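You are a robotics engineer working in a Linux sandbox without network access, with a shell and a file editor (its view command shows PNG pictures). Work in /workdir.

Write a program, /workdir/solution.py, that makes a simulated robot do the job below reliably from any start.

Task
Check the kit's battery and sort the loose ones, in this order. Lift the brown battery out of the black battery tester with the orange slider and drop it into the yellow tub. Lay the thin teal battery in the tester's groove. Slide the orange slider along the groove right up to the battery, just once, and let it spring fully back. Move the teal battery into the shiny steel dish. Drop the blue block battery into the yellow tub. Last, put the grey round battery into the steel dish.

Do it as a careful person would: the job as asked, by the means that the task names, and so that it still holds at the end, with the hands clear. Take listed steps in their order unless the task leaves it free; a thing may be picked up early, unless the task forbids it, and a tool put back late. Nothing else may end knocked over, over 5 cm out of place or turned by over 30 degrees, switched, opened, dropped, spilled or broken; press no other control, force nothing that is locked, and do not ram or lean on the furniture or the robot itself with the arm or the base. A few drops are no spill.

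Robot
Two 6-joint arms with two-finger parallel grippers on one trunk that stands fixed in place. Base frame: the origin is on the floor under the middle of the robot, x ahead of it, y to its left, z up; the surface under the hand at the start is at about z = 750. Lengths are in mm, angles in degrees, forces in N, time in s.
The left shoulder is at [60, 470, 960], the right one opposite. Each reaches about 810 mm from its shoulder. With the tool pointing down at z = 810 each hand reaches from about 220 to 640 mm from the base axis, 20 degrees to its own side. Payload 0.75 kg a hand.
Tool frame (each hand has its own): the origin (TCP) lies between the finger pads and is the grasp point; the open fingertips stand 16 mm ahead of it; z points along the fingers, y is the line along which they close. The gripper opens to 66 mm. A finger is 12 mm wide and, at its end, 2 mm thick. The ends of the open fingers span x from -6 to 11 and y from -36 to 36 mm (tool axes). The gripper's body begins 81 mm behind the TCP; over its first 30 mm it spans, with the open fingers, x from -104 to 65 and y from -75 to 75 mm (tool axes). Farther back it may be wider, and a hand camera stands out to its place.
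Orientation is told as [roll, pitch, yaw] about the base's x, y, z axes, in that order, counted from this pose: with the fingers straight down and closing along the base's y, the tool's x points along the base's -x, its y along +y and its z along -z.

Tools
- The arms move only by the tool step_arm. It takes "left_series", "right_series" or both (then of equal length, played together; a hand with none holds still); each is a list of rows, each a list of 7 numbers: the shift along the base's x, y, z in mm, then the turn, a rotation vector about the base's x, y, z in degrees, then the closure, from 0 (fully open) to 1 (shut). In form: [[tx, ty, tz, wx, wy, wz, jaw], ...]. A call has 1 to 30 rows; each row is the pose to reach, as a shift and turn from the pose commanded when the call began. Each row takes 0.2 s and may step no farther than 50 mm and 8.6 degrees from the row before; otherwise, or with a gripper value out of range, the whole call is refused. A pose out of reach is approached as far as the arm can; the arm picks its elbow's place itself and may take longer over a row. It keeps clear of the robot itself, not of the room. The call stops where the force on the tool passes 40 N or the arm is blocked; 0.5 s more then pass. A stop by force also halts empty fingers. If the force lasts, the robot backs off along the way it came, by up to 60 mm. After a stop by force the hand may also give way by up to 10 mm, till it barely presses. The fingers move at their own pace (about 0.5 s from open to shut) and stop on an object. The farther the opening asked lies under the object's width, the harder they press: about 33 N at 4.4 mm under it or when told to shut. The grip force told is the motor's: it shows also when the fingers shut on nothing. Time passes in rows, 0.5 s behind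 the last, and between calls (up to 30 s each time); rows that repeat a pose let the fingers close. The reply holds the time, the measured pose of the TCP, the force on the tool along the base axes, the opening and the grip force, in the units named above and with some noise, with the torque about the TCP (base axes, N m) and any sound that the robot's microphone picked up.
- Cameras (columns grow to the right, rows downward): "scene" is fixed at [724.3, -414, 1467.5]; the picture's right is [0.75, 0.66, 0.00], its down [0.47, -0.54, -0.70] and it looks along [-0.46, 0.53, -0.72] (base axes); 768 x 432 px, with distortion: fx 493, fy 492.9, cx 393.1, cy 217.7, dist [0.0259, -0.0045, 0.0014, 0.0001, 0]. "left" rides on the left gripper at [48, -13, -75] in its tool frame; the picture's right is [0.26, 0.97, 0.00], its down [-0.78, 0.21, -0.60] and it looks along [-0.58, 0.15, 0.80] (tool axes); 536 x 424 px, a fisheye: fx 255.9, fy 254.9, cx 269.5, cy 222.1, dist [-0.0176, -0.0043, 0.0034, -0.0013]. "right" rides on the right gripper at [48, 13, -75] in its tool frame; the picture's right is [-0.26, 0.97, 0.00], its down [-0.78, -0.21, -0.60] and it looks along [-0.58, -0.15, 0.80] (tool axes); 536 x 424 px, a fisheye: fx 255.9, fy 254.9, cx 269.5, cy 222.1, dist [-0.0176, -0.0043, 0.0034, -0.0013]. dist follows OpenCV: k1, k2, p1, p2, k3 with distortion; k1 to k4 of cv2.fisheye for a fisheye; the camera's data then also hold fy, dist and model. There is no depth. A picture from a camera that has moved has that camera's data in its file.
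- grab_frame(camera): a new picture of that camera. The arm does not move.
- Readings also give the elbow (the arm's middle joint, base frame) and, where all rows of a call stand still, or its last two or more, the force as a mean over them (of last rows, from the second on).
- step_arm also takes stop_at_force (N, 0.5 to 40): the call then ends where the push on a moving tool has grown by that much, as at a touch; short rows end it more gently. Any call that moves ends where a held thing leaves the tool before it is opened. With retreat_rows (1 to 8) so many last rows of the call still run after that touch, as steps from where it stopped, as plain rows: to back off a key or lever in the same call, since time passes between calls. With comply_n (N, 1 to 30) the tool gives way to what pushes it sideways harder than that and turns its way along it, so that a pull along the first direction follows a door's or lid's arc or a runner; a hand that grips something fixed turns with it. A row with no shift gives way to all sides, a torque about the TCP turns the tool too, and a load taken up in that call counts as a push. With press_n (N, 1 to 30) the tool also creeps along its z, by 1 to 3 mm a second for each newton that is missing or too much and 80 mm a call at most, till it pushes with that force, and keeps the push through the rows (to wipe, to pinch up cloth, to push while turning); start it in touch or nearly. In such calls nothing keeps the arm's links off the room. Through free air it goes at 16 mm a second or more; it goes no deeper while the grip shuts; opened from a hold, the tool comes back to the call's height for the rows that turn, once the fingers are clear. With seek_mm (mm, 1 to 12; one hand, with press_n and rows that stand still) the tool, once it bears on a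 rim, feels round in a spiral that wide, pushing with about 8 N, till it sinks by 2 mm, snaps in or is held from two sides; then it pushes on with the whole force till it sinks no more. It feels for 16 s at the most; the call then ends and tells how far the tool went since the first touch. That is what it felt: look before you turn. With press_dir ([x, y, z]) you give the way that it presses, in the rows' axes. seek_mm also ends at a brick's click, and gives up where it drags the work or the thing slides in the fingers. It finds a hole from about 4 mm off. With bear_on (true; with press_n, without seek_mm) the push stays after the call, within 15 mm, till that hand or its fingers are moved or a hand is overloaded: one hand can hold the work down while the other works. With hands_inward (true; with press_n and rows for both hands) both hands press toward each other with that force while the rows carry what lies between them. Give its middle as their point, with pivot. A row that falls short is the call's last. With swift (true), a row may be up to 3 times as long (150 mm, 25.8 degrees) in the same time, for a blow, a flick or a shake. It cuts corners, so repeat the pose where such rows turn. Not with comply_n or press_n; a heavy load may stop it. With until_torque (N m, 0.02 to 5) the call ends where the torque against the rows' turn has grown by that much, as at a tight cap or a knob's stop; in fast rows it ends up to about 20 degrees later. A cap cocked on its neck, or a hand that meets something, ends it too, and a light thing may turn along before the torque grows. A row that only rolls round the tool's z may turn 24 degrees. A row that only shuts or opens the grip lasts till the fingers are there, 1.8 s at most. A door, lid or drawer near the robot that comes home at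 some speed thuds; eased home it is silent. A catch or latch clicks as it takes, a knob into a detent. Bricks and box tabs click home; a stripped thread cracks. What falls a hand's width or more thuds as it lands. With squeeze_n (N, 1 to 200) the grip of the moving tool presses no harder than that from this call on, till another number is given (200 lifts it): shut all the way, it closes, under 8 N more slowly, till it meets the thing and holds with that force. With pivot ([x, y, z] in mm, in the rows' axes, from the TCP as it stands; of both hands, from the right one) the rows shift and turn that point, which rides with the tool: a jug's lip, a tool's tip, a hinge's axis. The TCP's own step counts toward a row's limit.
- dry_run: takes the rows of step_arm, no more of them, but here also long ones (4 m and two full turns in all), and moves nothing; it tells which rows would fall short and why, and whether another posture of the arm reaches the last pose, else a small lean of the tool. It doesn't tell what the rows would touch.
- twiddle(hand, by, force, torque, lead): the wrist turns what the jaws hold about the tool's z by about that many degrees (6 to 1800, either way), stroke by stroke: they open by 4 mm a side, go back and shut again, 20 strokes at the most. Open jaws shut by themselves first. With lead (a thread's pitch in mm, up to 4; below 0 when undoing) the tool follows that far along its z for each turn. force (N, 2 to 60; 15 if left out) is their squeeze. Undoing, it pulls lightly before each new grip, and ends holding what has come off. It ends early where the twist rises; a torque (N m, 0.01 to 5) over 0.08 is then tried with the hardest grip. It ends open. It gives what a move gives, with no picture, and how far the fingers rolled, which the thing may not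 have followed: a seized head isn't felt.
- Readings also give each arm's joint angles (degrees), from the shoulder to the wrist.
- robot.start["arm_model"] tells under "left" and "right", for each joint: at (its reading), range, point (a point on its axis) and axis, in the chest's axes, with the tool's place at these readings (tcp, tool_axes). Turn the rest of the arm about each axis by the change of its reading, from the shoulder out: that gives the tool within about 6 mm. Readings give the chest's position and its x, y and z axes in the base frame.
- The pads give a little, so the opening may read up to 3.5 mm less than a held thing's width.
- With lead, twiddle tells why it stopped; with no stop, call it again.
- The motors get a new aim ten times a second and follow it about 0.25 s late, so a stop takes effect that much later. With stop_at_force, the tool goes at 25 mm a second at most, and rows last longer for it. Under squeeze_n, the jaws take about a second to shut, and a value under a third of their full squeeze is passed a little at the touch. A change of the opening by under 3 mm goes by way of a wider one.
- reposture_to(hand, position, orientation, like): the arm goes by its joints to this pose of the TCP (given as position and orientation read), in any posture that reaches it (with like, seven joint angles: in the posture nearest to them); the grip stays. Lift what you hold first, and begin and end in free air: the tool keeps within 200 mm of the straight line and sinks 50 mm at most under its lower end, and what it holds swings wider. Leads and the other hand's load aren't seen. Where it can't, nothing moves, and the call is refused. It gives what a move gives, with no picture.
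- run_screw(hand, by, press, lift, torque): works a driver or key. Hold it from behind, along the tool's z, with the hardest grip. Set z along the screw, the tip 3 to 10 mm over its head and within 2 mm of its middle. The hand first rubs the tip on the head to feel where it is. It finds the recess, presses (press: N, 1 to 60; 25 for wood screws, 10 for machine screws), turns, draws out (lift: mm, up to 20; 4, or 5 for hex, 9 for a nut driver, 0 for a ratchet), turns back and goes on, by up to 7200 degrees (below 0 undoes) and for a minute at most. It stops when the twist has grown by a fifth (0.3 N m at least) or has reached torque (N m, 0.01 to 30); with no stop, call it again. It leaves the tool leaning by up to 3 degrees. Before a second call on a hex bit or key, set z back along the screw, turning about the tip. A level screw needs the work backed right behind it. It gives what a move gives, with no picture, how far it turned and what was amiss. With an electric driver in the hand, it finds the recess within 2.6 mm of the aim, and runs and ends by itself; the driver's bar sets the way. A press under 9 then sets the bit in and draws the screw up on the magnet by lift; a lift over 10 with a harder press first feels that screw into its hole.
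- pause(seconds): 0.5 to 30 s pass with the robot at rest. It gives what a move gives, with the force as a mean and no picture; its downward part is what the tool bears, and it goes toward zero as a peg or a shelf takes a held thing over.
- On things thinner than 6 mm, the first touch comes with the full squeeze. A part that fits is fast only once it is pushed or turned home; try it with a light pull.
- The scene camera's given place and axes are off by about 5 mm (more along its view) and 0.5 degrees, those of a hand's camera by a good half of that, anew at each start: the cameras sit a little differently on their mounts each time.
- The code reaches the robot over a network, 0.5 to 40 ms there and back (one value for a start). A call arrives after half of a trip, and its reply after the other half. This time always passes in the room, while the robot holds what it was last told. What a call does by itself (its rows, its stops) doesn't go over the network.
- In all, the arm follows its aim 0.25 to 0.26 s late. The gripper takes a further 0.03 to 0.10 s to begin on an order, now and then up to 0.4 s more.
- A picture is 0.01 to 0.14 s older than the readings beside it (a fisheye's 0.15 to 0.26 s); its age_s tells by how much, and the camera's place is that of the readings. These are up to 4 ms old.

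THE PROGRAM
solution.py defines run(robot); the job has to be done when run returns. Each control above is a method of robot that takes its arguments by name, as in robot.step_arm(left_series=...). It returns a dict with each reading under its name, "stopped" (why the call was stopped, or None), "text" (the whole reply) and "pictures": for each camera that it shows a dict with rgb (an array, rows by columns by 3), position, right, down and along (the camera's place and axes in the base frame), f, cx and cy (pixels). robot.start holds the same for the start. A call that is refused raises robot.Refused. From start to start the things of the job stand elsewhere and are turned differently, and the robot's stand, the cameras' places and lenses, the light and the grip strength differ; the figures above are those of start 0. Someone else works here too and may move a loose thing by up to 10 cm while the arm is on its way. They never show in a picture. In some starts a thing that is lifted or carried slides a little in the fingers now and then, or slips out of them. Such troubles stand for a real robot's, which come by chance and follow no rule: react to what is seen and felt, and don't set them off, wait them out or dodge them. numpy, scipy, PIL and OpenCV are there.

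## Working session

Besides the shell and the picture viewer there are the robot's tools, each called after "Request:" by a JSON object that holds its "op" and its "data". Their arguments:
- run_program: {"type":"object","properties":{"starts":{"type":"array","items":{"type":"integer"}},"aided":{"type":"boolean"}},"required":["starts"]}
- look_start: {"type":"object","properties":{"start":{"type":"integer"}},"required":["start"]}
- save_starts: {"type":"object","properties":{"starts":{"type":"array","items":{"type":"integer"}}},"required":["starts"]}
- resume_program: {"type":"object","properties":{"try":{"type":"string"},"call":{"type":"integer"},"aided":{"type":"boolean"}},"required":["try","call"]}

Start 0 reads:
time_s: 0.0
left_position: [373.3, 251.1, 1077.5]
left_orientation: [0.3, 0.5, -0.1]
left_ft_force: [-0.3, -0.2, -1.0]
left_wrist_torque: [-0.02, 0.01, 0.01]
left_gripper_width: 66.0
left_grip_force: 0.1
left_joint angles: [34.9, 5.0, 0.0, 80.5, 0.1, 95.1, 34.8]
left_elbow: [129.9, 420.9, 1254.1]
right_position: [346.4, -70.5, 1004.9]
right_orientation: [-0.6, 0.5, 0.0]
right_ft_force: [0.4, -0.3, 0.4]
right_wrist_torque: [0.04, 0.01, 0.0]
right_gripper_width: 66.0
right_grip_force: 0.1
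right_joint angles: [54.3, 28.3, 0.0, 60.1, 0.1, 92.4, 54.3]
right_elbow: [174.0, -312.0, 1196.1]
chest position: [-0.1, 0.1, 960.0]
chest axes: [[1.0, 0.0, 0.0], [0.0, 1.0, 0.0], [0.0, 0.0, 1.0]]
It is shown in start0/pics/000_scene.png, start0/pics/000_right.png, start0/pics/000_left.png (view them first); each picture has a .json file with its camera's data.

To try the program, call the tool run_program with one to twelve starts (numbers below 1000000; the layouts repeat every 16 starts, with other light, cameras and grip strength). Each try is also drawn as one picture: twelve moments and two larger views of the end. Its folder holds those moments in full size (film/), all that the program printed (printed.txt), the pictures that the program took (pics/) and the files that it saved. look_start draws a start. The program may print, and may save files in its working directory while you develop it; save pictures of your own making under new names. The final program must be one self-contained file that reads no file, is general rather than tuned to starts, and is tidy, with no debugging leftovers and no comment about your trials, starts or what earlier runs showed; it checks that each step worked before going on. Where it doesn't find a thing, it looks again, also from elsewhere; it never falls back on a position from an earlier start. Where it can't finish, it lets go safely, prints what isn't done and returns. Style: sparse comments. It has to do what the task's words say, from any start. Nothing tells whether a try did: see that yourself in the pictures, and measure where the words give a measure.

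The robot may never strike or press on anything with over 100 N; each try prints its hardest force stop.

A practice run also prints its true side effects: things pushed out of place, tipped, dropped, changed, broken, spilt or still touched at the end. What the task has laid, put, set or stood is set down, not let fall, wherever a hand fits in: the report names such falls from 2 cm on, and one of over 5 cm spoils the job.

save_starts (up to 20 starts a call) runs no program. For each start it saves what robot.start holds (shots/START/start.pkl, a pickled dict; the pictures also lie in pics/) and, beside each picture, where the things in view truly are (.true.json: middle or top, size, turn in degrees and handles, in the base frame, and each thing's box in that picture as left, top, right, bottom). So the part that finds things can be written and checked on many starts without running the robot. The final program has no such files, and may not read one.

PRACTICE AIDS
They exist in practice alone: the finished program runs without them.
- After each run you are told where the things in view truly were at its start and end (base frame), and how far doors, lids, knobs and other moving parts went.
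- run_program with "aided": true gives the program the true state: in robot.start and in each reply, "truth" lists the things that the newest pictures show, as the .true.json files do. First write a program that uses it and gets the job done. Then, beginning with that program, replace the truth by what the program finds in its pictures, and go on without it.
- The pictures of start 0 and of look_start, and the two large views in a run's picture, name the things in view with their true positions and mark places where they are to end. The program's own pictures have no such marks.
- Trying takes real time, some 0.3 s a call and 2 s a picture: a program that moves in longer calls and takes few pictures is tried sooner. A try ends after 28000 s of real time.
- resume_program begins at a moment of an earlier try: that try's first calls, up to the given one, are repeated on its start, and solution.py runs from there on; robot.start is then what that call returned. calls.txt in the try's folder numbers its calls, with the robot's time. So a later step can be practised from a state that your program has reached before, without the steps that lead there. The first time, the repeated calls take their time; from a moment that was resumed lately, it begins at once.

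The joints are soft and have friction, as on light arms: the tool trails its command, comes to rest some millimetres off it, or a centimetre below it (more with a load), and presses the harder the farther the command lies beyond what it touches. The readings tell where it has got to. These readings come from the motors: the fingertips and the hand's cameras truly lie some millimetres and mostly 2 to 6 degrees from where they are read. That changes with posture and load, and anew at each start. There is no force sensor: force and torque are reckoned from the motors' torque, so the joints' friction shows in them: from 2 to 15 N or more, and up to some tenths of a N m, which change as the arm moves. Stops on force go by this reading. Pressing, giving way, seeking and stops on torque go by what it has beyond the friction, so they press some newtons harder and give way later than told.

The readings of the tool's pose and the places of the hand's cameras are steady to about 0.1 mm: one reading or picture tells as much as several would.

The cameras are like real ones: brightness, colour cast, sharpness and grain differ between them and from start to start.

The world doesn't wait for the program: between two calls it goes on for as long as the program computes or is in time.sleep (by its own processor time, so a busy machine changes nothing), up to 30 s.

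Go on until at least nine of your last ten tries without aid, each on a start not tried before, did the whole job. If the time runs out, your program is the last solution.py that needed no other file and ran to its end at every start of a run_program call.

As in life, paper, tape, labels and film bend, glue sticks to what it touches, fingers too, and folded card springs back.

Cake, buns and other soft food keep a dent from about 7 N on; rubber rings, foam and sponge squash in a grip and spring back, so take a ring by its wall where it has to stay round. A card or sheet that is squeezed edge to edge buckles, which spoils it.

```bash
cd /workdir; ls -laR . | head -50; cat start0/pics/*.json; nproc; python3 -c "import cv2, scipy, numpy; print(cv2.__version__, scipy.__version__, numpy.__version__)"; pip list 2>/dev/null
```

```text
.:
total 16
drwxr-xr-x  4 agent agent 4096 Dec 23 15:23 .
drwxr-xr-x 22 root  root  4096 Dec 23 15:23 ..
drwxr-xr-x  2 agent agent 4096 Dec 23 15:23 pics
drwxr-xr-x  3 agent agent 4096 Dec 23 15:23 start0

./pics:
total 8
drwxr-xr-x 2 agent agent 4096 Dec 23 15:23 .
drwxr-xr-x 4 agent agent 4096 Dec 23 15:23 ..

./start0:
total 12
drwxr-xr-x 3 agent agent 4096 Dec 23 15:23 .
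drwxr-xr-x 4 agent agent 4096 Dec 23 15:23 ..
drwxr-xr-x 2 agent agent 4096 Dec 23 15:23 pics

./start0/pics:
total 1204
drwxr-xr-x 2 agent agent   4096 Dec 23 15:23 .
drwxr-xr-x 3 agent agent   4096 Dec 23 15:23 ..
-rw-r--r-- 1 agent agent    272 Jan  1  1970 000_left.json
-rw-r--r-- 1 agent agent 325411 Jan  1  1970 000_left.png
-rw-r--r-- 1 agent agent    276 Jan  1  1970 000_right.json
-rw-r--r-- 1 agent agent 316920 Jan  1  1970 000_right.png
-rw-r--r-- 1 agent agent    272 Jan  1  1970 000_scene.json
-rw-r--r-- 1 agent agent 564153 Jan  1  1970 000_scene.png
{"position": [326.4, 238.5, 1153.1], "right": [-0.2546, 0.967, 0.0055], "down": [0.7804, 0.2021, 0.5918], "along": [0.5711, 0.155, -0.8061], "f": 255.9, "cx": 269.5, "cy": 222.1, "fy": 254.9, "dist": [-0.0176, -0.0043, 0.0034, -0.0013], "model": "fisheye", "age_s": 0.165}{"position": [299.0, -57.1, 1080.2], "right": [0.2563, 0.9665, -0.0127], "down": [0.7803, -0.1992, 0.5927], "along": [0.5704, -0.1618, -0.8053], "f": 255.9, "cx": 269.5, "cy": 222.1, "fy": 254.9, "dist": [-0.0176, -0.0043, 0.0034, -0.0013], "model": "fisheye", "age_s": 0.217}{"position": [724.3, -414.0, 1467.5], "right": [0.7547, 0.6561, 0.0], "down": [0.4697, -0.5403, -0.6981], "along": [-0.458, 0.5269, -0.716], "f": 493.0, "cx": 393.1, "cy": 217.7, "fy": 492.9, "dist": [0.0259, -0.0045, 0.0014, 0.0001, 0], "model": "radial", "age_s": 0.112}2
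4.12.0 1.16.1 2.3.5
```

View /workdir/start0/pics/000_scene.png

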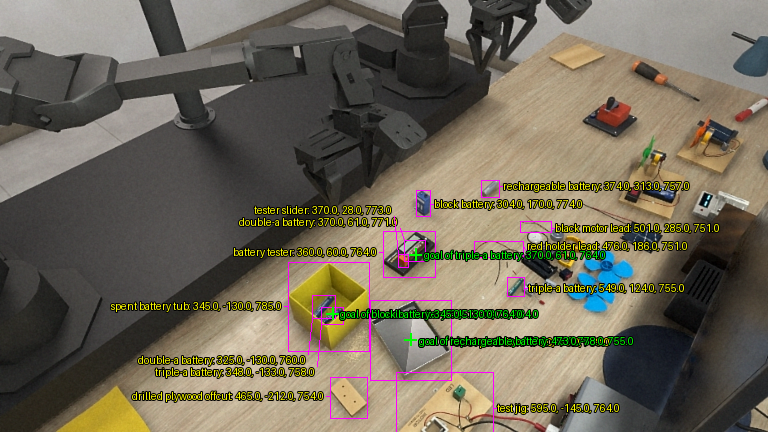

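View /workdir/start0/pics/000_right.png

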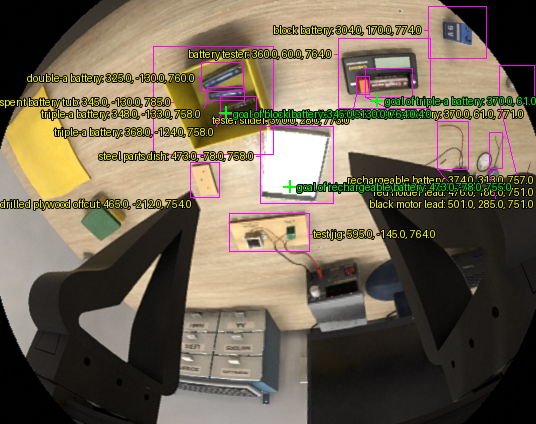

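View /workdir/start0/pics/000_left.png

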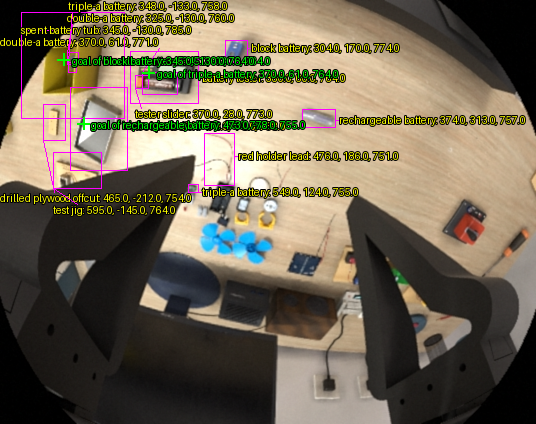

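Request:
{"op": "save_starts", "data": {"starts": [0,1,2,3,4,5,6,7,8,9,10,11,12,13,14,15]}}

```text
shots/0: start.pkl, pics/000_scene.true.json, pics/000_right.true.json, pics/000_left.true.json
shots/1: start.pkl, pics/000_scene.true.json, pics/000_right.true.json, pics/000_left.true.json
shots/2: start.pkl, pics/000_scene.true.json, pics/000_right.true.json, pics/000_left.true.json
shots/3: start.pkl, pics/000_scene.true.json, pics/000_right.true.json, pics/000_left.true.json
shots/4: start.pkl, pics/000_scene.true.json, pics/000_right.true.json, pics/000_left.true.json
shots/5: start.pkl, pics/000_scene.true.json, pics/000_right.true.json, pics/000_left.true.json
shots/6: start.pkl, pics/000_scene.true.json, pics/000_right.true.json, pics/000_left.true.json
shots/7: start.pkl, pics/000_scene.true.json, pics/000_right.true.json, pics/000_left.true.json
shots/8: start.pkl, pics/000_scene.true.json, pics/000_right.true.json, pics/000_left.true.json
shots/9: start.pkl, pics/000_scene.true.json, pics/000_right.true.json, pics/000_left.true.json
shots/10: start.pkl, pics/000_scene.true.json, pics/000_right.true.json, pics/000_left.true.json
shots/11: start.pkl, pics/000_scene.true.json, pics/000_right.true.json, pics/000_left.true.json
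shots/12: start.pkl, pics/000_scene.true.json, pics/000_right.true.json, pics/000_left.true.json
shots/13: start.pkl, pics/000_scene.true.json, pics/000_right.true.json, pics/000_left.true.json
shots/14: start.pkl, pics/000_scene.true.json, pics/000_right.true.json, pics/000_left.true.json
shots/15: start.pkl, pics/000_scene.true.json, pics/000_right.true.json, pics/000_left.true.json
```

```bash
cd /workdir; ls -R shots/0; cat shots/0/pics/000_scene.true.json; echo; python3 -c "
import pickle
d=pickle.load(open('shots/0/start.pkl','rb'))
for k,v in d.items():
    if k=='pictures':
        for c,p in v.items(): print(c,{a:(b if a!='rgb' else b.shape) for a,b in p.items()})
    else: print(k,':',v)
"; pip list 2>/dev/null; python3 -V; which gcc g++ cc; free -g
```

```text
shots/0:
pics
start.pkl

shots/0/pics:
000_left.json
000_left.png
000_left.true.json
000_right.json
000_right.png
000_right.true.json
000_scene.json
000_scene.png
000_scene.true.json
{"time_s": 0.0, "things": [{"name": "double-a battery", "centre": [370.0, 61.0, 771.0], "size": [50.0, 14.0, 14.0], "yaw": -90.0, "tilt": 0, "foot_top_z": [764.0, 778.0], "box": [404, 240, 425, 261]}, {"name": "spent battery tub", "centre": [345.0, -130.0, 785.0], "size": [90.0, 90.0, 70.0], "yaw": -90.0, "tilt": 0, "foot_top_z": [750.0, 820.0], "box": [288, 262, 369, 351]}, {"name": "triple-a battery", "centre": [549.0, 124.0, 755.0], "size": [44.0, 10.0, 10.0], "yaw": -90.0, "tilt": 8, "foot_top_z": [749.0, 761.0], "box": [507, 277, 524, 296]}, {"name": "tester groove", "top": [370.0, 61.0, 764.0], "size": [57.0, 17.0], "yaw": -90.0}, {"name": "tester slider", "centre": [370.0, 28.0, 773.0], "handles": [[370.0, 23.0, 775.0]], "moves": "slides", "axis": [0.0, 1.0, 0.0], "now": -0.0, "shut_open": [0.0, 14.0], "box": [398,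 254, 408, 267]}, {"name": "steel parts dish", "centre": [473.0, -78.0, 758.0], "size": [110.0, 85.0, 16.0], "yaw": -20.0, "tilt": 0, "foot_top_z": [750.0, 766.0], "box": [370, 300, 451, 380]}, {"name": "block battery", "centre": [304.0, 170.0, 774.0], "size": [26.0, 18.0, 48.0], "yaw": -7.0, "tilt": 0, "foot_top_z": [750.0, 798.0], "box": [416, 190, 430, 216]}, {"name": "rechargeable battery", "centre": [374.0, 313.0, 757.0], "size": [50.0, 14.0, 14.0], "yaw": -90.0, "tilt": 0, "foot_top_z": [750.0, 764.0], "box": [481, 180, 499, 197]}, {"name": "triple-a battery", "centre": [368.0, -124.0, 758.0], "size": [44.0, 10.0, 10.0], "yaw": -86.0, "tilt": 8, "foot_top_z": [752.0, 763.0]}, {"name": "double-a battery", "centre": [325.0, -130.0, 760.0], "size": [50.0, 14.0, 14.0], "yaw": -82.0, "tilt": 0, "foot_top_z": [752.0, 767.0], "box": [312, 295, 335, 318]}, {"name": "triple-a battery", "centre": [348.0, -133.0, 758.0], "size": [44.0, 10.0, 10.0], "yaw": -99.0, "tilt": 8, "foot_top_z": [752.0, 763.0], "box": [321, 307, 343, 324]}, {"name": "battery tester", "centre": [360.0, 60.0, 764.0], "size": [96.0, 48.0, 28.0], "yaw": -90.0, "tilt": 0, "foot_top_z": [750.0, 778.0], "box": [383, 231, 435, 277]}, {"name": "drilled plywood offcut", "centre": [465.0, -212.0, 754.0], "size": [54.0, 28.0, 8.0], "yaw": -8.0, "tilt": 0, "foot_top_z": [750.0, 758.0], "box": [330, 377, 367, 418]}, {"name": "red holder lead", "centre": [476.0, 186.0, 751.0], "corners": [[530.0, 202.0, 751.0], [530.0, 202.0, 751.0], [448.0, 175.0, 751.0], [447.0, 146.0, 751.0]], "top_z": 751.0, "box": [474, 241, 523, 257]}, {"name": "test jig", "centre": [595.0, -145.0, 764.0], "size": [130.0, 70.0, 28.0], "yaw": -94.0, "tilt": 0, "foot_top_z": [750.0, 778.0], "box": [396, 372, 493, 440]}, {"name": "black motor lead",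 "centre": [501.0, 285.0, 751.0], "corners": [[537.0, 287.0, 751.0], [537.0, 287.0, 751.0], [465.0, 276.0, 751.0], [465.0, 276.0, 751.0]], "top_z": 752.0, "box": [520, 221, 551, 232]}]}
stopped : None
text : time_s: 0.0
left_position: [373.3, 251.1, 1077.5]
left_orientation: [0.3, 0.5, -0.1]
left_ft_force: [-0.3, -0.2, -1.0]
left_wrist_torque: [-0.02, 0.01, 0.01]
left_gripper_width: 66.0
left_grip_force: 0.1
left_joint angles: [34.9, 5.0, 0.0, 80.5, 0.1, 95.1, 34.8]
left_elbow: [129.9, 420.9, 1254.1]
right_position: [346.4, -70.5, 1004.9]
right_orientation: [-0.6, 0.5, 0.0]
right_ft_force: [0.4, -0.3, 0.4]
right_wrist_torque: [0.04, 0.01, 0.0]
right_gripper_width: 66.0
right_grip_force: 0.1
right_joint angles: [54.3, 28.3, 0.0, 60.1, 0.1, 92.4, 54.3]
right_elbow: [174.0, -312.0, 1196.1]
chest position: [-0.1, 0.1, 960.0]
chest axes: [[1.0, 0.0, 0.0], [0.0, 1.0, 0.0], [0.0, 0.0, 1.0]]
time_s : 0.0
left_position : [373.3, 251.1, 1077.5]
left_orientation : [0.3, 0.5, -0.1]
left_ft_force : [-0.3, -0.2, -1.0]
left_wrist_torque : [-0.02, 0.01, 0.01]
left_gripper_width : 66.0
left_grip_force : 0.1
left_joint angles : [34.9, 5.0, 0.0, 80.5, 0.1, 95.1, 34.8]
left_elbow : [129.9, 420.9, 1254.1]
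right_position : [346.4, -70.5, 1004.9]
right_orientation : [-0.6, 0.5, 0.0]
right_ft_force : [0.4, -0.3, 0.4]
right_wrist_torque : [0.04, 0.01, 0.0]
right_gripper_width : 66.0
right_grip_force : 0.1
right_joint angles : [54.3, 28.3, 0.0, 60.1, 0.1, 92.4, 54.3]
right_elbow : [174.0, -312.0, 1196.1]
chest position : [-0.1, 0.1, 960.0]
chest axes : [[1.0, 0.0, 0.0], [0.0, 1.0, 0.0], [0.0, 0.0, 1.0]]
scene {'position': array([ 724.3, -414. , 1467.5]), 'right': array([0.7547, 0.6561, 0.    ]), 'down': array([ 0.4697, -0.5403, -0.6981]), 'along': array([-0.458 ,  0.5269, -0.716 ]), 'f': 493.0, 'cx': 393.1, 'cy': 217.7, 'fy': 492.9, 'dist': array([ 0.0259, -0.0045,  0.0014,  0.0001,  0.    ]), 'model': 'radial', 'age_s': 0.112, 'rgb': (432, 768, 3)}
right {'position': array([ 299. ,  -57.1, 1080.2]), 'right': array([ 0.2563,  0.9665, -0.0127]), 'down': array([ 0.7803, -0.1992,  0.5927]), 'along': array([ 0.5704, -0.1618, -0.8053]), 'f': 255.9, 'cx': 269.5, 'cy': 222.1, 'fy': 254.9, 'dist': array([-0.0176, -0.0043,  0.0034, -0.0013]), 'model': 'fisheye', 'age_s': 0.217, 'rgb': (424, 536, 3)}
left {'position': array([ 326.4,  238.5, 1153.1]), 'right': array([-0.2546,  0.967 ,  0.0055]), 'down': array([0.7804, 0.2021, 0.5918]), 'along': array([ 0.5711,  0.155 , -0.8061]), 'f': 255.9, 'cx': 269.5, 'cy': 222.1, 'fy': 254.9, 'dist': array([-0.0176, -0.0043,  0.0034, -0.0013]), 'model': 'fisheye', 'age_s': 0.165, 'rgb': (424, 536, 3)}
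arm_model : {'left': {'at': [34.89, 4.99, 0.0, 80.52, 0.09, 95.14, 34.76], 'range': [[-175.0, 175.0], [-104.0, 70.0], [0.0, 0.0], [2.0, 178.0], [-175.0, 175.0], [-105.0, 126.0], [-175.0, 175.0]], 'point': [[60.0, 470.0, -48.1], [60.0, 470.0, 0.0], [60.0, 470.0, 0.0], [130.1, 421.2, 293.7], [293.6, 307.1, 309.4], [375.4, 250.1, 317.2], [374.3, 250.7, 212.5]], 'axis': [[0.0, 0.0, -1.0], [0.5719, 0.8203, 0.0], [0.0, 0.0, 0.0], [0.5719, 0.8203, 0.0], [-0.8178, 0.5702, -0.0783], [0.572, 0.8202, -0.0015], [0.0101, -0.0052, 0.9999]], 'slides': [False, False, False, False, False, False, False], 'tcp': [373.4, 251.1, 117.5], 'tool_axes': [[-1.0, 0.0015, 0.0093], [0.0015, 1.0, 0.0052], [-0.0093, 0.0052, -0.9999]]}, 'right': {'at': [54.31, 28.28, 0.0, 60.08, 0.15, 92.45, 54.3], 'range': [[-175.0, 175.0], [-104.0, 70.0], [0.0, 0.0], [2.0, 178.0], [-175.0, 175.0], [-105.0, 126.0], [-175.0, 175.0]], 'point': [[60.0, -470.0, -48.0], [60.0, -470.0, 0.0], [60.0, -470.0, 0.0], [173.5, -312.0, 236.0], [290.2, -149.6, 241.7], [348.5, -68.4, 244.6], [347.4, -69.5, 139.8]], 'axis': [[0.0, 0.0, 1.0], [-0.8122, 0.5834, 0.0], [0.0, 0.0, 0.0], [-0.8122, 0.5834, 0.0], [0.5832, 0.8118, 0.0286], [-0.8122, 0.5834, 0.0025], [-0.0103, -0.0099, -0.9999]], 'slides': [False, False, False, False, False, False, False], 'tcp': [346.5, -70.4, 44.8], 'tool_axes': [[-1.0, 0.0007, 0.0095], [0.0006, 1.0, -0.01], [-0.0095, -0.0099, -0.9999]]}}
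Python 3.13.15
               total        used        free      shared  buff/cache   available
Mem:               3           0           3           0           0           3
Swap:              0           0           0which: no gcc in (/usr/local/sbin:/usr/local/bin:/usr/sbin:/usr/bin:/sbin:/bin)
which: no g++ in (/usr/local/sbin:/usr/local/bin:/usr/sbin:/usr/bin:/sbin:/bin)
which: no cc in (/usr/local/sbin:/usr/local/bin:/usr/sbin:/usr/bin:/sbin:/bin)
```

```bash
cd /workdir; python3 -c "
import json,pickle
import numpy as np
for s in range(16):
    th={}
    allt=[]
    for c in ['scene','left','right']:
        for t in json.load(open(f'shots/{s}/pics/000_{c}.true.json'))['things']:
            key=(t['name'],tuple(t.get('centre',t.get('top',[]))))
            th.setdefault(key,t)
    d=pickle.load(open(f'shots/{s}/start.pkl','rb'))
    print('==',s,d['left_position'],d['right_position'],d['pictures']['scene']['position'],d['chest position'])
    for k,t in sorted(th.items()):
        if 'lead' in k[0]: continue
        print('   ',k[0],k[1],t.get('size'),t.get('yaw'),t.get('tilt'),t.get('foot_top_z'),t.get('axis',''))
"
python3 -c "
import cv2,numpy as np
for k in range(4):
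    ims=[cv2.imread(f'/workdir/shots/{s}/pics/000_scene.png') for s in range(4*k,4*k+4)]
    cv2.imwrite(f'/tmp/m{k}.png',np.vstack([np.hstack(ims[:2]),np.hstack(ims[2:])]))
"
```

```text
== 0 [373.3, 251.1, 1077.5] [346.4, -70.5, 1004.9] [ 724.3 -414.  1467.5] [-0.1, 0.1, 960.0]
    battery tester (360.0, 60.0, 764.0) [96.0, 48.0, 28.0] -90.0 0 [750.0, 778.0] 
    block battery (304.0, 170.0, 774.0) [26.0, 18.0, 48.0] -7.0 0 [750.0, 798.0] 
    double-a battery (325.0, -130.0, 760.0) [50.0, 14.0, 14.0] -82.0 0 [752.0, 767.0] 
    double-a battery (370.0, 61.0, 771.0) [50.0, 14.0, 14.0] -90.0 0 [764.0, 778.0] 
    drilled plywood offcut (465.0, -212.0, 754.0) [54.0, 28.0, 8.0] -8.0 0 [750.0, 758.0] 
    rechargeable battery (374.0, 313.0, 757.0) [50.0, 14.0, 14.0] -90.0 0 [750.0, 764.0] 
    spent battery tub (345.0, -130.0, 785.0) [90.0, 90.0, 70.0] -90.0 0 [750.0, 820.0] 
    steel parts dish (473.0, -78.0, 758.0) [110.0, 85.0, 16.0] -20.0 0 [750.0, 766.0] 
    test jig (595.0, -145.0, 764.0) [130.0, 70.0, 28.0] -94.0 0 [750.0, 778.0] 
    tester groove (370.0, 61.0, 764.0) [57.0, 17.0] -90.0 None None 
    tester slider (370.0, 28.0, 773.0) None None None None [0.0, 1.0, 0.0]
    triple-a battery (348.0, -133.0, 758.0) [44.0, 10.0, 10.0] -99.0 8 [752.0, 763.0] 
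    triple-a battery (368.0, -124.0, 758.0) [44.0, 10.0, 10.0] -86.0 8 [752.0, 763.0] 
    triple-a battery (549.0, 124.0, 755.0) [44.0, 10.0, 10.0] -90.0 8 [749.0, 761.0] 
== 1 [317.0, 158.7, 1040.0] [285.6, -48.3, 1050.4] [-170.6  382.9 1476.3] [-0.0, -0.0, 959.9]
    battery tester (360.0, 60.0, 764.0) [96.0, 48.0, 28.0] -90.0 0 [750.0, 778.0] 
    block battery (285.0, 159.0, 774.0) [26.0, 18.0, 48.0] -76.0 0 [750.0, 798.0] 
    double-a battery (325.0, -130.0, 760.0) [50.0, 14.0, 14.0] -82.0 0 [752.0, 767.0] 
    double-a battery (370.0, 61.0, 771.0) [50.0, 14.0, 14.0] -90.0 0 [764.0, 778.0] 
    large pulley (515.0, 256.0, 751.0) [25.0, 23.0, 3.0] -103.0 0 [750.0, 753.0] 
    rechargeable battery (373.0, 257.0, 757.0) [50.0, 14.0, 14.0] -164.0 0 [750.0, 764.0] 
    spent battery tub (345.0, -130.0, 785.0) [90.0, 90.0, 70.0] -90.0 0 [750.0, 820.0] 
    steel parts dish (473.0, -4.0, 758.0) [110.0, 85.0, 16.0] 105.0 0 [750.0, 766.0] 
    tester groove (370.0, 61.0, 764.0) [57.0, 17.0] -90.0 None None 
    tester slider (370.0, 28.0, 773.0) None None None None [0.0, 1.0, 0.0]
    triple-a battery (348.0, -133.0, 758.0) [44.0, 10.0, 10.0] -99.0 8 [752.0, 763.0] 
    triple-a battery (368.0, -124.0, 758.0) [44.0, 10.0, 10.0] -86.0 8 [752.0, 763.0] 
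    triple-a battery (549.0, 124.0, 755.0) [44.0, 10.0, 10.0] -90.0 8 [749.0, 761.0] 
== 2 [391.5, 381.4, 1093.5] [352.5, -29.5, 1003.4] [ 892.6  422.7 1472.6] [-0.0, 0.0, 959.9]
    battery tester (360.0, 110.0, 764.0) [96.0, 48.0, 28.0] -90.0 0 [750.0, 778.0] 
    block battery (295.0, 188.0, 774.0) [26.0, 18.0, 48.0] 122.0 0 [750.0, 798.0] 
    double-a battery (325.0, -80.0, 760.0) [50.0, 14.0, 14.0] -82.0 0 [752.0, 767.0] 
    double-a battery (370.0, 111.0, 771.0) [50.0, 14.0, 14.0] -90.0 0 [764.0, 778.0] 
    drilled plywood offcut (465.0, -162.0, 754.0) [54.0, 28.0, 8.0] -8.0 0 [750.0, 758.0] 
    rechargeable battery (345.0, 354.0, 757.0) [50.0, 14.0, 14.0] -53.0 0 [750.0, 764.0] 
    spent battery tub (345.0, -80.0, 785.0) [90.0, 90.0, 70.0] -90.0 0 [750.0, 820.0] 
    sprung jaw (601.0, -124.0, 767.0) None None None None [1.0, -0.07, 0.0]
    steel parts dish (478.0, 45.0, 758.0) [110.0, 85.0, 16.0] 119.0 0 [750.0, 766.0] 
    test jig (595.0, -95.0, 764.0) [130.0, 70.0, 28.0] -94.0 0 [750.0, 778.0] 
    tester groove (370.0, 111.0, 764.0) [57.0, 17.0] -90.0 None None 
    tester slider (370.0, 78.0, 773.0) None None None None [0.0, 1.0, 0.0]
    triple-a battery (348.0, -83.0, 758.0) [44.0, 10.0, 10.0] -99.0 8 [752.0, 763.0] 
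    triple-a battery (368.0, -74.0, 758.0) [44.0, 10.0, 10.0] -86.0 8 [752.0, 763.0] 
    triple-a battery (549.0, 174.0, 755.0) [44.0, 10.0, 10.0] -90.0 8 [749.0, 761.0] 
== 3 [316.1, 159.8, 1067.2] [349.3, -56.9, 1004.4] [ 844.1  227.8 1616.6] [-0.1, -0.0, 960.1]
    battery tester (360.0, 60.0, 764.0) [96.0, 48.0, 28.0] -90.0 0 [750.0, 778.0] 
    block battery (309.0, 138.0, 774.0) [26.0, 18.0, 48.0] -127.0 0 [750.0, 798.0] 
    double-a battery (325.0, -130.0, 760.0) [50.0, 14.0, 14.0] -82.0 0 [752.0, 767.0] 
    double-a battery (370.0, 61.0, 771.0) [50.0, 14.0, 14.0] -90.0 0 [764.0, 778.0] 
    drilled plywood offcut (465.0, -212.0, 754.0) [54.0, 28.0, 8.0] -8.0 0 [750.0, 758.0] 
    rechargeable battery (382.0, 299.0, 757.0) [50.0, 14.0, 14.0] -99.0 0 [750.0, 764.0] 
    spent battery tub (345.0, -130.0, 785.0) [90.0, 90.0, 70.0] -90.0 0 [750.0, 820.0] 
    sprung jaw (601.0, -174.0, 767.0) None None None None [1.0, -0.07, 0.0]
    steel parts dish (559.0, 8.0, 758.0) [110.0, 85.0, 16.0] -116.0 0 [750.0, 766.0] 
    test jig (595.0, -145.0, 764.0) [130.0, 70.0, 28.0] -94.0 0 [750.0, 778.0] 
    tester groove (370.0, 61.0, 764.0) [57.0, 17.0] -90.0 None None 
    tester slider (370.0, 28.0, 773.0) None None None None [0.0, 1.0, 0.0]
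    triple-a battery (348.0, -133.0, 758.0) [44.0, 10.0, 10.0] -99.0 8 [752.0, 763.0] 
    triple-a battery (368.0, -124.0, 758.0) [44.0, 10.0, 10.0] -86.0 8 [752.0, 763.0] 
    triple-a battery (549.0, 124.0, 755.0) [44.0, 10.0, 10.0] -90.0 8 [749.0, 761.0] 
== 4 [261.8, 125.1, 1098.7] [336.9, -108.1, 1005.7] [ 715.8 -528.3 1410.8] [-0.1, -0.2, 960.0]
    battery tester (410.0, 10.0, 764.0) [96.0, 48.0, 28.0] -90.0 0 [750.0, 778.0] 
    block battery (350.0, 93.0, 774.0) [26.0, 18.0, 48.0] -9.0 0 [750.0, 798.0] 
    double-a battery (375.0, -180.0, 760.0) [50.0, 14.0, 14.0] -82.0 0 [752.0, 767.0] 
    double-a battery (420.0, 11.0, 771.0) [50.0, 14.0, 14.0] -90.0 0 [764.0, 778.0] 
    drilled plywood offcut (515.0, -262.0, 754.0) [54.0, 28.0, 8.0] -8.0 0 [750.0, 758.0] 
    rechargeable battery (410.0, 202.0, 757.0) [50.0, 14.0, 14.0] -105.0 0 [750.0, 764.0] 
    spent battery tub (395.0, -180.0, 785.0) [90.0, 90.0, 70.0] -90.0 0 [750.0, 820.0] 
    steel parts dish (517.0, -61.0, 758.0) [110.0, 85.0, 16.0] 81.0 0 [750.0, 766.0] 
    test jig (645.0, -195.0, 764.0) [130.0, 70.0, 28.0] -94.0 0 [750.0, 778.0] 
    tester groove (420.0, 11.0, 764.0) [57.0, 17.0] -90.0 None None 
    tester slider (420.0, -22.0, 773.0) None None None None [0.0, 1.0, 0.0]
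    triple-a battery (398.0, -183.0, 758.0) [44.0, 10.0, 10.0] -99.0 8 [752.0, 763.0] 
    triple-a battery (418.0, -174.0, 758.0) [44.0, 10.0, 10.0] -86.0 8 [752.0, 763.0] 
    triple-a battery (599.0, 74.0, 755.0) [44.0, 10.0, 10.0] -90.0 8 [749.0, 761.0] 
== 5 [314.9, 161.8, 1039.0] [343.2, -86.8, 1004.7] [ 818.9 -665.5 1697.9] [-0.1, -0.1, 959.8]
    battery tester (360.0, 60.0, 764.0) [96.0, 48.0, 28.0] -90.0 0 [750.0, 778.0] 
    block battery (307.0, 145.0, 774.0) [26.0, 18.0, 48.0] -27.0 0 [750.0, 798.0] 
    double-a battery (325.0, -130.0, 760.0) [50.0, 14.0, 14.0] -82.0 0 [752.0, 767.0] 
    double-a battery (370.0, 61.0, 771.0) [50.0, 14.0, 14.0] -90.0 0 [764.0, 778.0] 
    drilled plywood offcut (465.0, -212.0, 754.0) [54.0, 28.0, 8.0] -8.0 0 [750.0, 758.0] 
    rechargeable battery (357.0, 194.0, 757.0) [50.0, 14.0, 14.0] 170.0 0 [750.0, 764.0] 
    spent battery tub (345.0, -130.0, 785.0) [90.0, 90.0, 70.0] -90.0 0 [750.0, 820.0] 
    steel parts dish (475.0, -81.0, 758.0) [110.0, 85.0, 16.0] 24.0 0 [750.0, 766.0] 
    test jig (595.0, -145.0, 764.0) [130.0, 70.0, 28.0] -94.0 0 [750.0, 778.0] 
    tester groove (370.0, 61.0, 764.0) [57.0, 17.0] -90.0 None None 
    tester slider (370.0, 28.0, 773.0) None None None None [0.0, 1.0, 0.0]
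    triple-a battery (348.0, -133.0, 758.0) [44.0, 10.0, 10.0] -99.0 8 [752.0, 763.0] 
    triple-a battery (368.0, -124.0, 758.0) [44.0, 10.0, 10.0] -86.0 8 [752.0, 763.0] 
    triple-a battery (549.0, 124.0, 755.0) [44.0, 10.0, 10.0] -90.0 8 [749.0, 761.0] 
== 6 [344.3, 238.1, 1056.2] [333.1, -120.0, 1028.1] [ 566.5 -601.2 1347.2] [-0.0, -0.1, 960.1]
    battery tester (360.0, 60.0, 764.0) [96.0, 48.0, 28.0] -90.0 0 [750.0, 778.0] 
    block battery (299.0, 151.0, 774.0) [26.0, 18.0, 48.0] -64.0 0 [750.0, 798.0] 
    double-a battery (325.0, -130.0, 760.0) [50.0, 14.0, 14.0] -82.0 0 [752.0, 767.0] 
    double-a battery (370.0, 61.0, 771.0) [50.0, 14.0, 14.0] -90.0 0 [764.0, 778.0] 
    drilled plywood offcut (465.0, -212.0, 754.0) [54.0, 28.0, 8.0] -8.0 0 [750.0, 758.0] 
    rechargeable battery (370.0, 206.0, 757.0) [50.0, 14.0, 14.0] -127.0 0 [750.0, 764.0] 
    spent battery tub (345.0, -130.0, 785.0) [90.0, 90.0, 70.0] -90.0 0 [750.0, 820.0] 
    steel parts dish (470.0, -17.0, 758.0) [110.0, 85.0, 16.0] -8.0 0 [750.0, 766.0] 
    tester groove (370.0, 61.0, 764.0) [57.0, 17.0] -90.0 None None 
    tester slider (370.0, 28.0, 773.0) None None None None [0.0, 1.0, 0.0]
    triple-a battery (348.0, -133.0, 758.0) [44.0, 10.0, 10.0] -99.0 8 [752.0, 763.0] 
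    triple-a battery (368.0, -124.0, 758.0) [44.0, 10.0, 10.0] -86.0 8 [752.0, 763.0] 
    triple-a battery (549.0, 124.0, 755.0) [44.0, 10.0, 10.0] -90.0 8 [749.0, 761.0] 
== 7 [342.8, 240.4, 1031.1] [344.1, -83.2, 1025.6] [ 803.7 -407.7 1416. ] [0.0, -0.0, 960.0]
    battery tester (360.0, 60.0, 764.0) [96.0, 48.0, 28.0] -90.0 0 [750.0, 778.0] 
    block battery (293.0, 166.0, 774.0) [26.0, 18.0, 48.0] 169.0 0 [750.0, 798.0] 
    double-a battery (325.0, -130.0, 760.0) [50.0, 14.0, 14.0] -82.0 0 [752.0, 767.0] 
    double-a battery (370.0, 61.0, 771.0) [50.0, 14.0, 14.0] -90.0 0 [764.0, 778.0] 
    drilled plywood offcut (465.0, -212.0, 754.0) [54.0, 28.0, 8.0] -8.0 0 [750.0, 758.0] 
    large pulley (515.0, 256.0, 751.0) [25.0, 23.0, 3.0] -103.0 0 [750.0, 753.0] 
    rechargeable battery (350.0, 233.0, 757.0) [50.0, 14.0, 14.0] 10.0 0 [750.0, 764.0] 
    spent battery tub (345.0, -130.0, 785.0) [90.0, 90.0, 70.0] -90.0 0 [750.0, 820.0] 
    steel parts dish (472.0, -113.0, 758.0) [110.0, 85.0, 16.0] 114.0 0 [750.0, 766.0] 
    tester groove (370.0, 61.0, 764.0) [57.0, 17.0] -90.0 None None 
    tester slider (370.0, 28.0, 773.0) None None None None [0.0, 1.0, 0.0]
    triple-a battery (348.0, -133.0, 758.0) [44.0, 10.0, 10.0] -99.0 8 [752.0, 763.0] 
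    triple-a battery (368.0, -124.0, 758.0) [44.0, 10.0, 10.0] -86.0 8 [752.0, 763.0] 
    triple-a battery (549.0, 124.0, 755.0) [44.0, 10.0, 10.0] -90.0 8 [749.0, 761.0] 
== 8 [375.6, 358.8, 1044.0] [348.5, -57.5, 1004.7] [ 794.3  560.5 1547.4] [-0.1, 0.0, 959.9]
    battery tester (410.0, 110.0, 764.0) [96.0, 48.0, 28.0] -90.0 0 [750.0, 778.0] 
    block battery (307.0, 224.0, 774.0) [26.0, 18.0, 48.0] 73.0 0 [750.0, 798.0] 
    double-a battery (375.0, -80.0, 760.0) [50.0, 14.0, 14.0] -82.0 0 [752.0, 767.0] 
    double-a battery (420.0, 111.0, 771.0) [50.0, 14.0, 14.0] -90.0 0 [764.0, 778.0] 
    drilled plywood offcut (515.0, -162.0, 754.0) [54.0, 28.0, 8.0] -8.0 0 [750.0, 758.0] 
    rechargeable battery (406.0, 366.0, 757.0) [50.0, 14.0, 14.0] 12.0 0 [750.0, 764.0] 
    spent battery tub (395.0, -80.0, 785.0) [90.0, 90.0, 70.0] -90.0 0 [750.0, 820.0] 
    steel parts dish (587.0, 49.0, 758.0) [110.0, 85.0, 16.0] -153.0 0 [750.0, 766.0] 
    tester groove (420.0, 111.0, 764.0) [57.0, 17.0] -90.0 None None 
    tester slider (420.0, 78.0, 773.0) None None None None [0.0, 1.0, 0.0]
    triple-a battery (398.0, -83.0, 758.0) [44.0, 10.0, 10.0] -99.0 8 [752.0, 763.0] 
    triple-a battery (418.0, -74.0, 758.0) [44.0, 10.0, 10.0] -86.0 8 [752.0, 763.0] 
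    triple-a battery (599.0, 174.0, 755.0) [44.0, 10.0, 10.0] -90.0 8 [749.0, 761.0] 
== 9 [344.9, 237.6, 1051.4] [274.2, -92.4, 1065.5] [ 895.1  230.2 1484.3] [0.1, 0.0, 959.8]
    battery tester (360.0, 60.0, 764.0) [96.0, 48.0, 28.0] -90.0 0 [750.0, 778.0] 
    block battery (262.0, 175.0, 774.0) [26.0, 18.0, 48.0] 45.0 0 [750.0, 798.0] 
    double-a battery (325.0, -130.0, 760.0) [50.0, 14.0, 14.0] -82.0 0 [752.0, 767.0] 
    double-a battery (370.0, 61.0, 771.0) [50.0, 14.0, 14.0] -90.0 0 [764.0, 778.0] 
    large pulley (515.0, 256.0, 751.0) [25.0, 23.0, 3.0] -103.0 0 [750.0, 753.0] 
    rechargeable battery (374.0, 194.0, 757.0) [50.0, 14.0, 14.0] -110.0 0 [750.0, 764.0] 
    spent battery tub (345.0, -130.0, 785.0) [90.0, 90.0, 70.0] -90.0 0 [750.0, 820.0] 
    steel parts dish (513.0, 4.0, 758.0) [110.0, 85.0, 16.0] -133.0 0 [750.0, 766.0] 
    tester groove (370.0, 61.0, 764.0) [57.0, 17.0] -90.0 None None 
    tester slider (370.0, 28.0, 773.0) None None None None [0.0, 1.0, 0.0]
    triple-a battery (348.0, -133.0, 758.0) [44.0, 10.0, 10.0] -99.0 8 [752.0, 763.0] 
    triple-a battery (368.0, -124.0, 758.0) [44.0, 10.0, 10.0] -86.0 8 [752.0, 763.0] 
    triple-a battery (549.0, 124.0, 755.0) [44.0, 10.0, 10.0] -90.0 8 [749.0, 761.0] 
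== 10 [325.1, 263.7, 1098.2] [286.8, -41.2, 1037.6] [ 837.9 -428.  1358. ] [-0.2, 0.1, 959.9]
    battery tester (360.0, 60.0, 764.0) [96.0, 48.0, 28.0] -90.0 0 [750.0, 778.0] 
    block battery (288.0, 175.0, 774.0) [26.0, 18.0, 48.0] -19.0 0 [750.0, 798.0] 
    double-a battery (325.0, -130.0, 760.0) [50.0, 14.0, 14.0] -82.0 0 [752.0, 767.0] 
    double-a battery (370.0, 61.0, 771.0) [50.0, 14.0, 14.0] -90.0 0 [764.0, 778.0] 
    drilled plywood offcut (465.0, -212.0, 754.0) [54.0, 28.0, 8.0] -8.0 0 [750.0, 758.0] 
    large pulley (515.0, 256.0, 751.0) [25.0, 23.0, 3.0] -103.0 0 [750.0, 753.0] 
    rechargeable battery (341.0, 313.0, 757.0) [50.0, 14.0, 14.0] -169.0 0 [750.0, 764.0] 
    spent battery tub (345.0, -130.0, 785.0) [90.0, 90.0, 70.0] -90.0 0 [750.0, 820.0] 
    steel parts dish (527.0, -1.0, 758.0) [110.0, 85.0, 16.0] -91.0 0 [750.0, 766.0] 
    tester groove (370.0, 61.0, 764.0) [57.0, 17.0] -90.0 None None 
    tester slider (370.0, 28.0, 773.0) None None None None [0.0, 1.0, 0.0]
    triple-a battery (348.0, -133.0, 758.0) [44.0, 10.0, 10.0] -99.0 8 [752.0, 763.0] 
    triple-a battery (368.0, -124.0, 758.0) [44.0, 10.0, 10.0] -86.0 8 [752.0, 763.0] 
    triple-a battery (549.0, 124.0, 755.0) [44.0, 10.0, 10.0] -90.0 8 [749.0, 761.0] 
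== 11 [428.9, 376.1, 1074.5] [287.2, -40.8, 1073.5] [ 833.2  496.6 1541.8] [-0.2, 0.0, 960.0]
    block battery (307.0, 214.0, 774.0) [26.0, 18.0, 48.0] 102.0 0 [750.0, 798.0] 
    double-a battery (325.0, -80.0, 760.0) [50.0, 14.0, 14.0] -82.0 0 [752.0, 767.0] 
    double-a battery (370.0, 111.0, 771.0) [50.0, 14.0, 14.0] -90.0 0 [764.0, 778.0] 
    drive belt (520.0, 306.0, 751.0) None None None None 
    large pulley (515.0, 306.0, 751.0) [25.0, 23.0, 3.0] -103.0 0 [750.0, 753.0] 
    rechargeable battery (351.0, 249.0, 757.0) [50.0, 14.0, 14.0] 103.0 0 [750.0, 764.0] 
    round motor (546.0, 334.0, 756.0) [24.0, 24.0, 13.0] -90.0 0 [750.0, 763.0] 
    spent battery tub (345.0, -80.0, 785.0) [90.0, 90.0, 70.0] -90.0 0 [750.0, 820.0] 
    steel parts dish (569.0, 59.0, 758.0) [110.0, 85.0, 16.0] 74.0 0 [750.0, 766.0] 
    tester groove (370.0, 111.0, 764.0) [57.0, 17.0] -90.0 None None 
    tester slider (370.0, 78.0, 773.0) None None None None [0.0, 1.0, 0.0]
    triple-a battery (348.0, -83.0, 758.0) [44.0, 10.0, 10.0] -99.0 8 [752.0, 763.0] 
    triple-a battery (368.0, -74.0, 758.0) [44.0, 10.0, 10.0] -86.0 8 [752.0, 763.0] 
    triple-a battery (549.0, 174.0, 755.0) [44.0, 10.0, 10.0] -90.0 8 [749.0, 761.0] 
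== 12 [370.0, 195.6, 1006.0] [263.8, -121.1, 1098.9] [ 908.7 -285.5 1395. ] [0.0, -0.2, 960.1]
    battery tester (360.0, 10.0, 764.0) [96.0, 48.0, 28.0] -90.0 0 [750.0, 778.0] 
    block battery (308.0, 98.0, 774.0) [26.0, 18.0, 48.0] 33.0 0 [750.0, 798.0] 
    double-a battery (370.0, 11.0, 771.0) [50.0, 14.0, 14.0] -90.0 0 [764.0, 778.0] 
    drive belt (520.0, 206.0, 751.0) None None None None 
    holder second spring (538.0, 140.0, 758.0) None None None None [-0.99, 0.15, 0.0]
    large pulley (515.0, 206.0, 751.0) [25.0, 23.0, 3.0] -103.0 0 [750.0, 753.0] 
    rechargeable battery (369.0, 256.0, 757.0) [50.0, 14.0, 14.0] -46.0 0 [750.0, 764.0] 
    spent battery tub (345.0, -180.0, 785.0) [90.0, 90.0, 70.0] -90.0 0 [750.0, 820.0] 
    steel parts dish (461.0, -135.0, 758.0) [110.0, 85.0, 16.0] -104.0 0 [750.0, 766.0] 
    tester groove (370.0, 11.0, 764.0) [57.0, 17.0] -90.0 None None 
    tester slider (370.0, -22.0, 773.0) None None None None [0.0, 1.0, 0.0]
    triple-a battery (549.0, 74.0, 755.0) [44.0, 10.0, 10.0] -90.0 8 [749.0, 761.0] 
== 13 [343.0, 239.6, 1051.4] [288.7, -28.3, 1059.9] [ 916.1 -287.8 1356.7] [-0.1, -0.1, 960.1]
    battery tester (360.0, 110.0, 764.0) [96.0, 48.0, 28.0] -90.0 0 [750.0, 778.0] 
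    block battery (285.0, 200.0, 774.0) [26.0, 18.0, 48.0] -90.0 0 [750.0, 798.0] 
    double-a battery (325.0, -80.0, 760.0) [50.0, 14.0, 14.0] -82.0 0 [752.0, 767.0] 
    double-a battery (370.0, 111.0, 771.0) [50.0, 14.0, 14.0] -90.0 0 [764.0, 778.0] 
    large pulley (515.0, 306.0, 751.0) [25.0, 23.0, 3.0] -103.0 0 [750.0, 753.0] 
    rechargeable battery (369.0, 235.0, 757.0) [50.0, 14.0, 14.0] 15.0 0 [750.0, 764.0] 
    spent battery tub (345.0, -80.0, 785.0) [90.0, 90.0, 70.0] -90.0 0 [750.0, 820.0] 
    steel parts dish (509.0, 54.0, 758.0) [110.0, 85.0, 16.0] -109.0 0 [750.0, 766.0] 
    tester groove (370.0, 111.0, 764.0) [57.0, 17.0] -90.0 None None 
    tester slider (370.0, 78.0, 773.0) None None None None [0.0, 1.0, 0.0]
    triple-a battery (348.0, -83.0, 758.0) [44.0, 10.0, 10.0] -99.0 8 [752.0, 763.0] 
    triple-a battery (368.0, -74.0, 758.0) [44.0, 10.0, 10.0] -86.0 8 [752.0, 763.0] 
    triple-a battery (549.0, 174.0, 755.0) [44.0, 10.0, 10.0] -90.0 8 [749.0, 761.0] 
== 14 [357.0, 330.8, 1078.5] [289.2, -22.9, 1045.5] [-203.8  400.  1509.6] [0.2, -0.1, 959.9]
    battery tester (360.0, 110.0, 764.0) [96.0, 48.0, 28.0] -90.0 0 [750.0, 778.0] 
    block battery (257.0, 216.0, 774.0) [26.0, 18.0, 48.0] -58.0 0 [750.0, 798.0] 
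    double-a battery (325.0, -80.0, 760.0) [50.0, 14.0, 14.0] -82.0 0 [752.0, 767.0] 
    double-a battery (370.0, 111.0, 771.0) [50.0, 14.0, 14.0] -90.0 0 [764.0, 778.0] 
    drive belt (520.0, 306.0, 751.0) None None None None 
    large pulley (515.0, 306.0, 751.0) [25.0, 23.0, 3.0] -103.0 0 [750.0, 753.0] 
    rechargeable battery (365.0, 352.0, 757.0) [50.0, 14.0, 14.0] -76.0 0 [750.0, 764.0] 
    spent battery tub (345.0, -80.0, 785.0) [90.0, 90.0, 70.0] -90.0 0 [750.0, 820.0] 
    steel parts dish (478.0, 49.0, 758.0) [110.0, 85.0, 16.0] 71.0 0 [750.0, 766.0] 
    tester groove (370.0, 111.0, 764.0) [57.0, 17.0] -90.0 None None 
    tester slider (370.0, 78.0, 773.0) None None None None [0.0, 1.0, 0.0]
    triple-a battery (348.0, -83.0, 758.0) [44.0, 10.0, 10.0] -99.0 8 [752.0, 763.0] 
    triple-a battery (368.0, -74.0, 758.0) [44.0, 10.0, 10.0] -86.0 8 [752.0, 763.0] 
    triple-a battery (549.0, 174.0, 755.0) [44.0, 10.0, 10.0] -90.0 8 [749.0, 761.0] 
== 15 [318.8, 271.7, 1079.0] [352.2, -37.6, 1024.7] [-171.1  367.2 1484.6] [0.1, -0.1, 960.0]
    battery tester (360.0, 110.0, 764.0) [96.0, 48.0, 28.0] -90.0 0 [750.0, 778.0] 
    block battery (272.0, 208.0, 774.0) [26.0, 18.0, 48.0] -95.0 0 [750.0, 798.0] 
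    double-a battery (325.0, -80.0, 760.0) [50.0, 14.0, 14.0] -82.0 0 [752.0, 767.0] 
    double-a battery (370.0, 111.0, 771.0) [50.0, 14.0, 14.0] -90.0 0 [764.0, 778.0] 
    drilled plywood offcut (465.0, -162.0, 754.0) [54.0, 28.0, 8.0] -8.0 0 [750.0, 758.0] 
    rechargeable battery (373.0, 228.0, 757.0) [50.0, 14.0, 14.0] -63.0 0 [750.0, 764.0] 
    spent battery tub (345.0, -80.0, 785.0) [90.0, 90.0, 70.0] -90.0 0 [750.0, 820.0] 
    sprung jaw (601.0, -124.0, 767.0) None None None None [1.0, -0.07, 0.0]
    steel parts dish (492.0, 45.0, 758.0) [110.0, 85.0, 16.0] 82.0 0 [750.0, 766.0] 
    test jig (595.0, -95.0, 764.0) [130.0, 70.0, 28.0] -94.0 0 [750.0, 778.0] 
    tester groove (370.0, 111.0, 764.0) [57.0, 17.0] -90.0 None None 
    tester slider (370.0, 78.0, 773.0) None None None None [0.0, 1.0, 0.0]
    triple-a battery (348.0, -83.0, 758.0) [44.0, 10.0, 10.0] -99.0 8 [752.0, 763.0] 
    triple-a battery (368.0, -74.0, 758.0) [44.0, 10.0, 10.0] -86.0 8 [752.0, 763.0] 
    triple-a battery (549.0, 174.0, 755.0) [44.0, 10.0, 10.0] -90.0 8 [749.0, 761.0] 
```

View /tmp/m0.png

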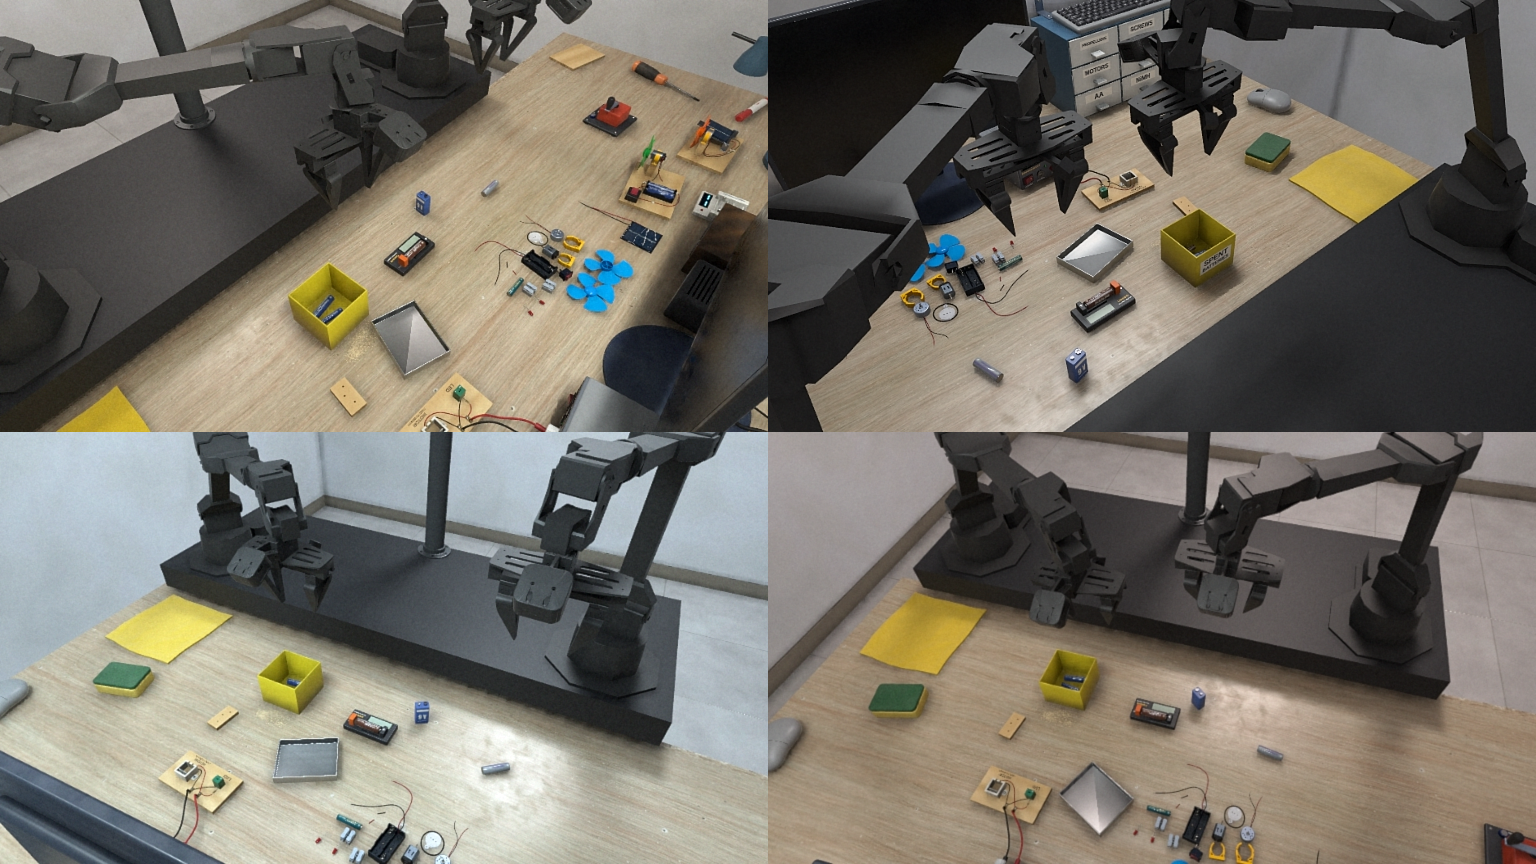

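```bash
cd /workdir; python3 -c "
import cv2,numpy as np,json
def crop(s,c,name,r=45,k=4):
    im=cv2.imread(f'/workdir/shots/{s}/pics/000_{c}.png')
    for t in json.load(open(f'shots/{s}/pics/000_{c}.true.json'))['things']:
        if t['name']==name and 'box' in t:
            b=t['box'];x=(b[0]+b[2])/2;y=(b[1]+b[3])/2
            return cv2.resize(cv2.getRectSubPix(im,(2*r,2*r),(x,y)),None,fx=k,fy=k,interpolation=cv2.INTER_CUBIC)
    return np.zeros((2*r*k,2*r*k,3),np.uint8)
rows=[np.hstack([crop(s,c,'battery tester',48,4) for s in range(a,a+4)]) for c,a in [('scene',0),('right',0),('right',4)]]
cv2.imwrite('/tmp/a.png',np.vstack(rows))
"
```

```text
(no output)
```

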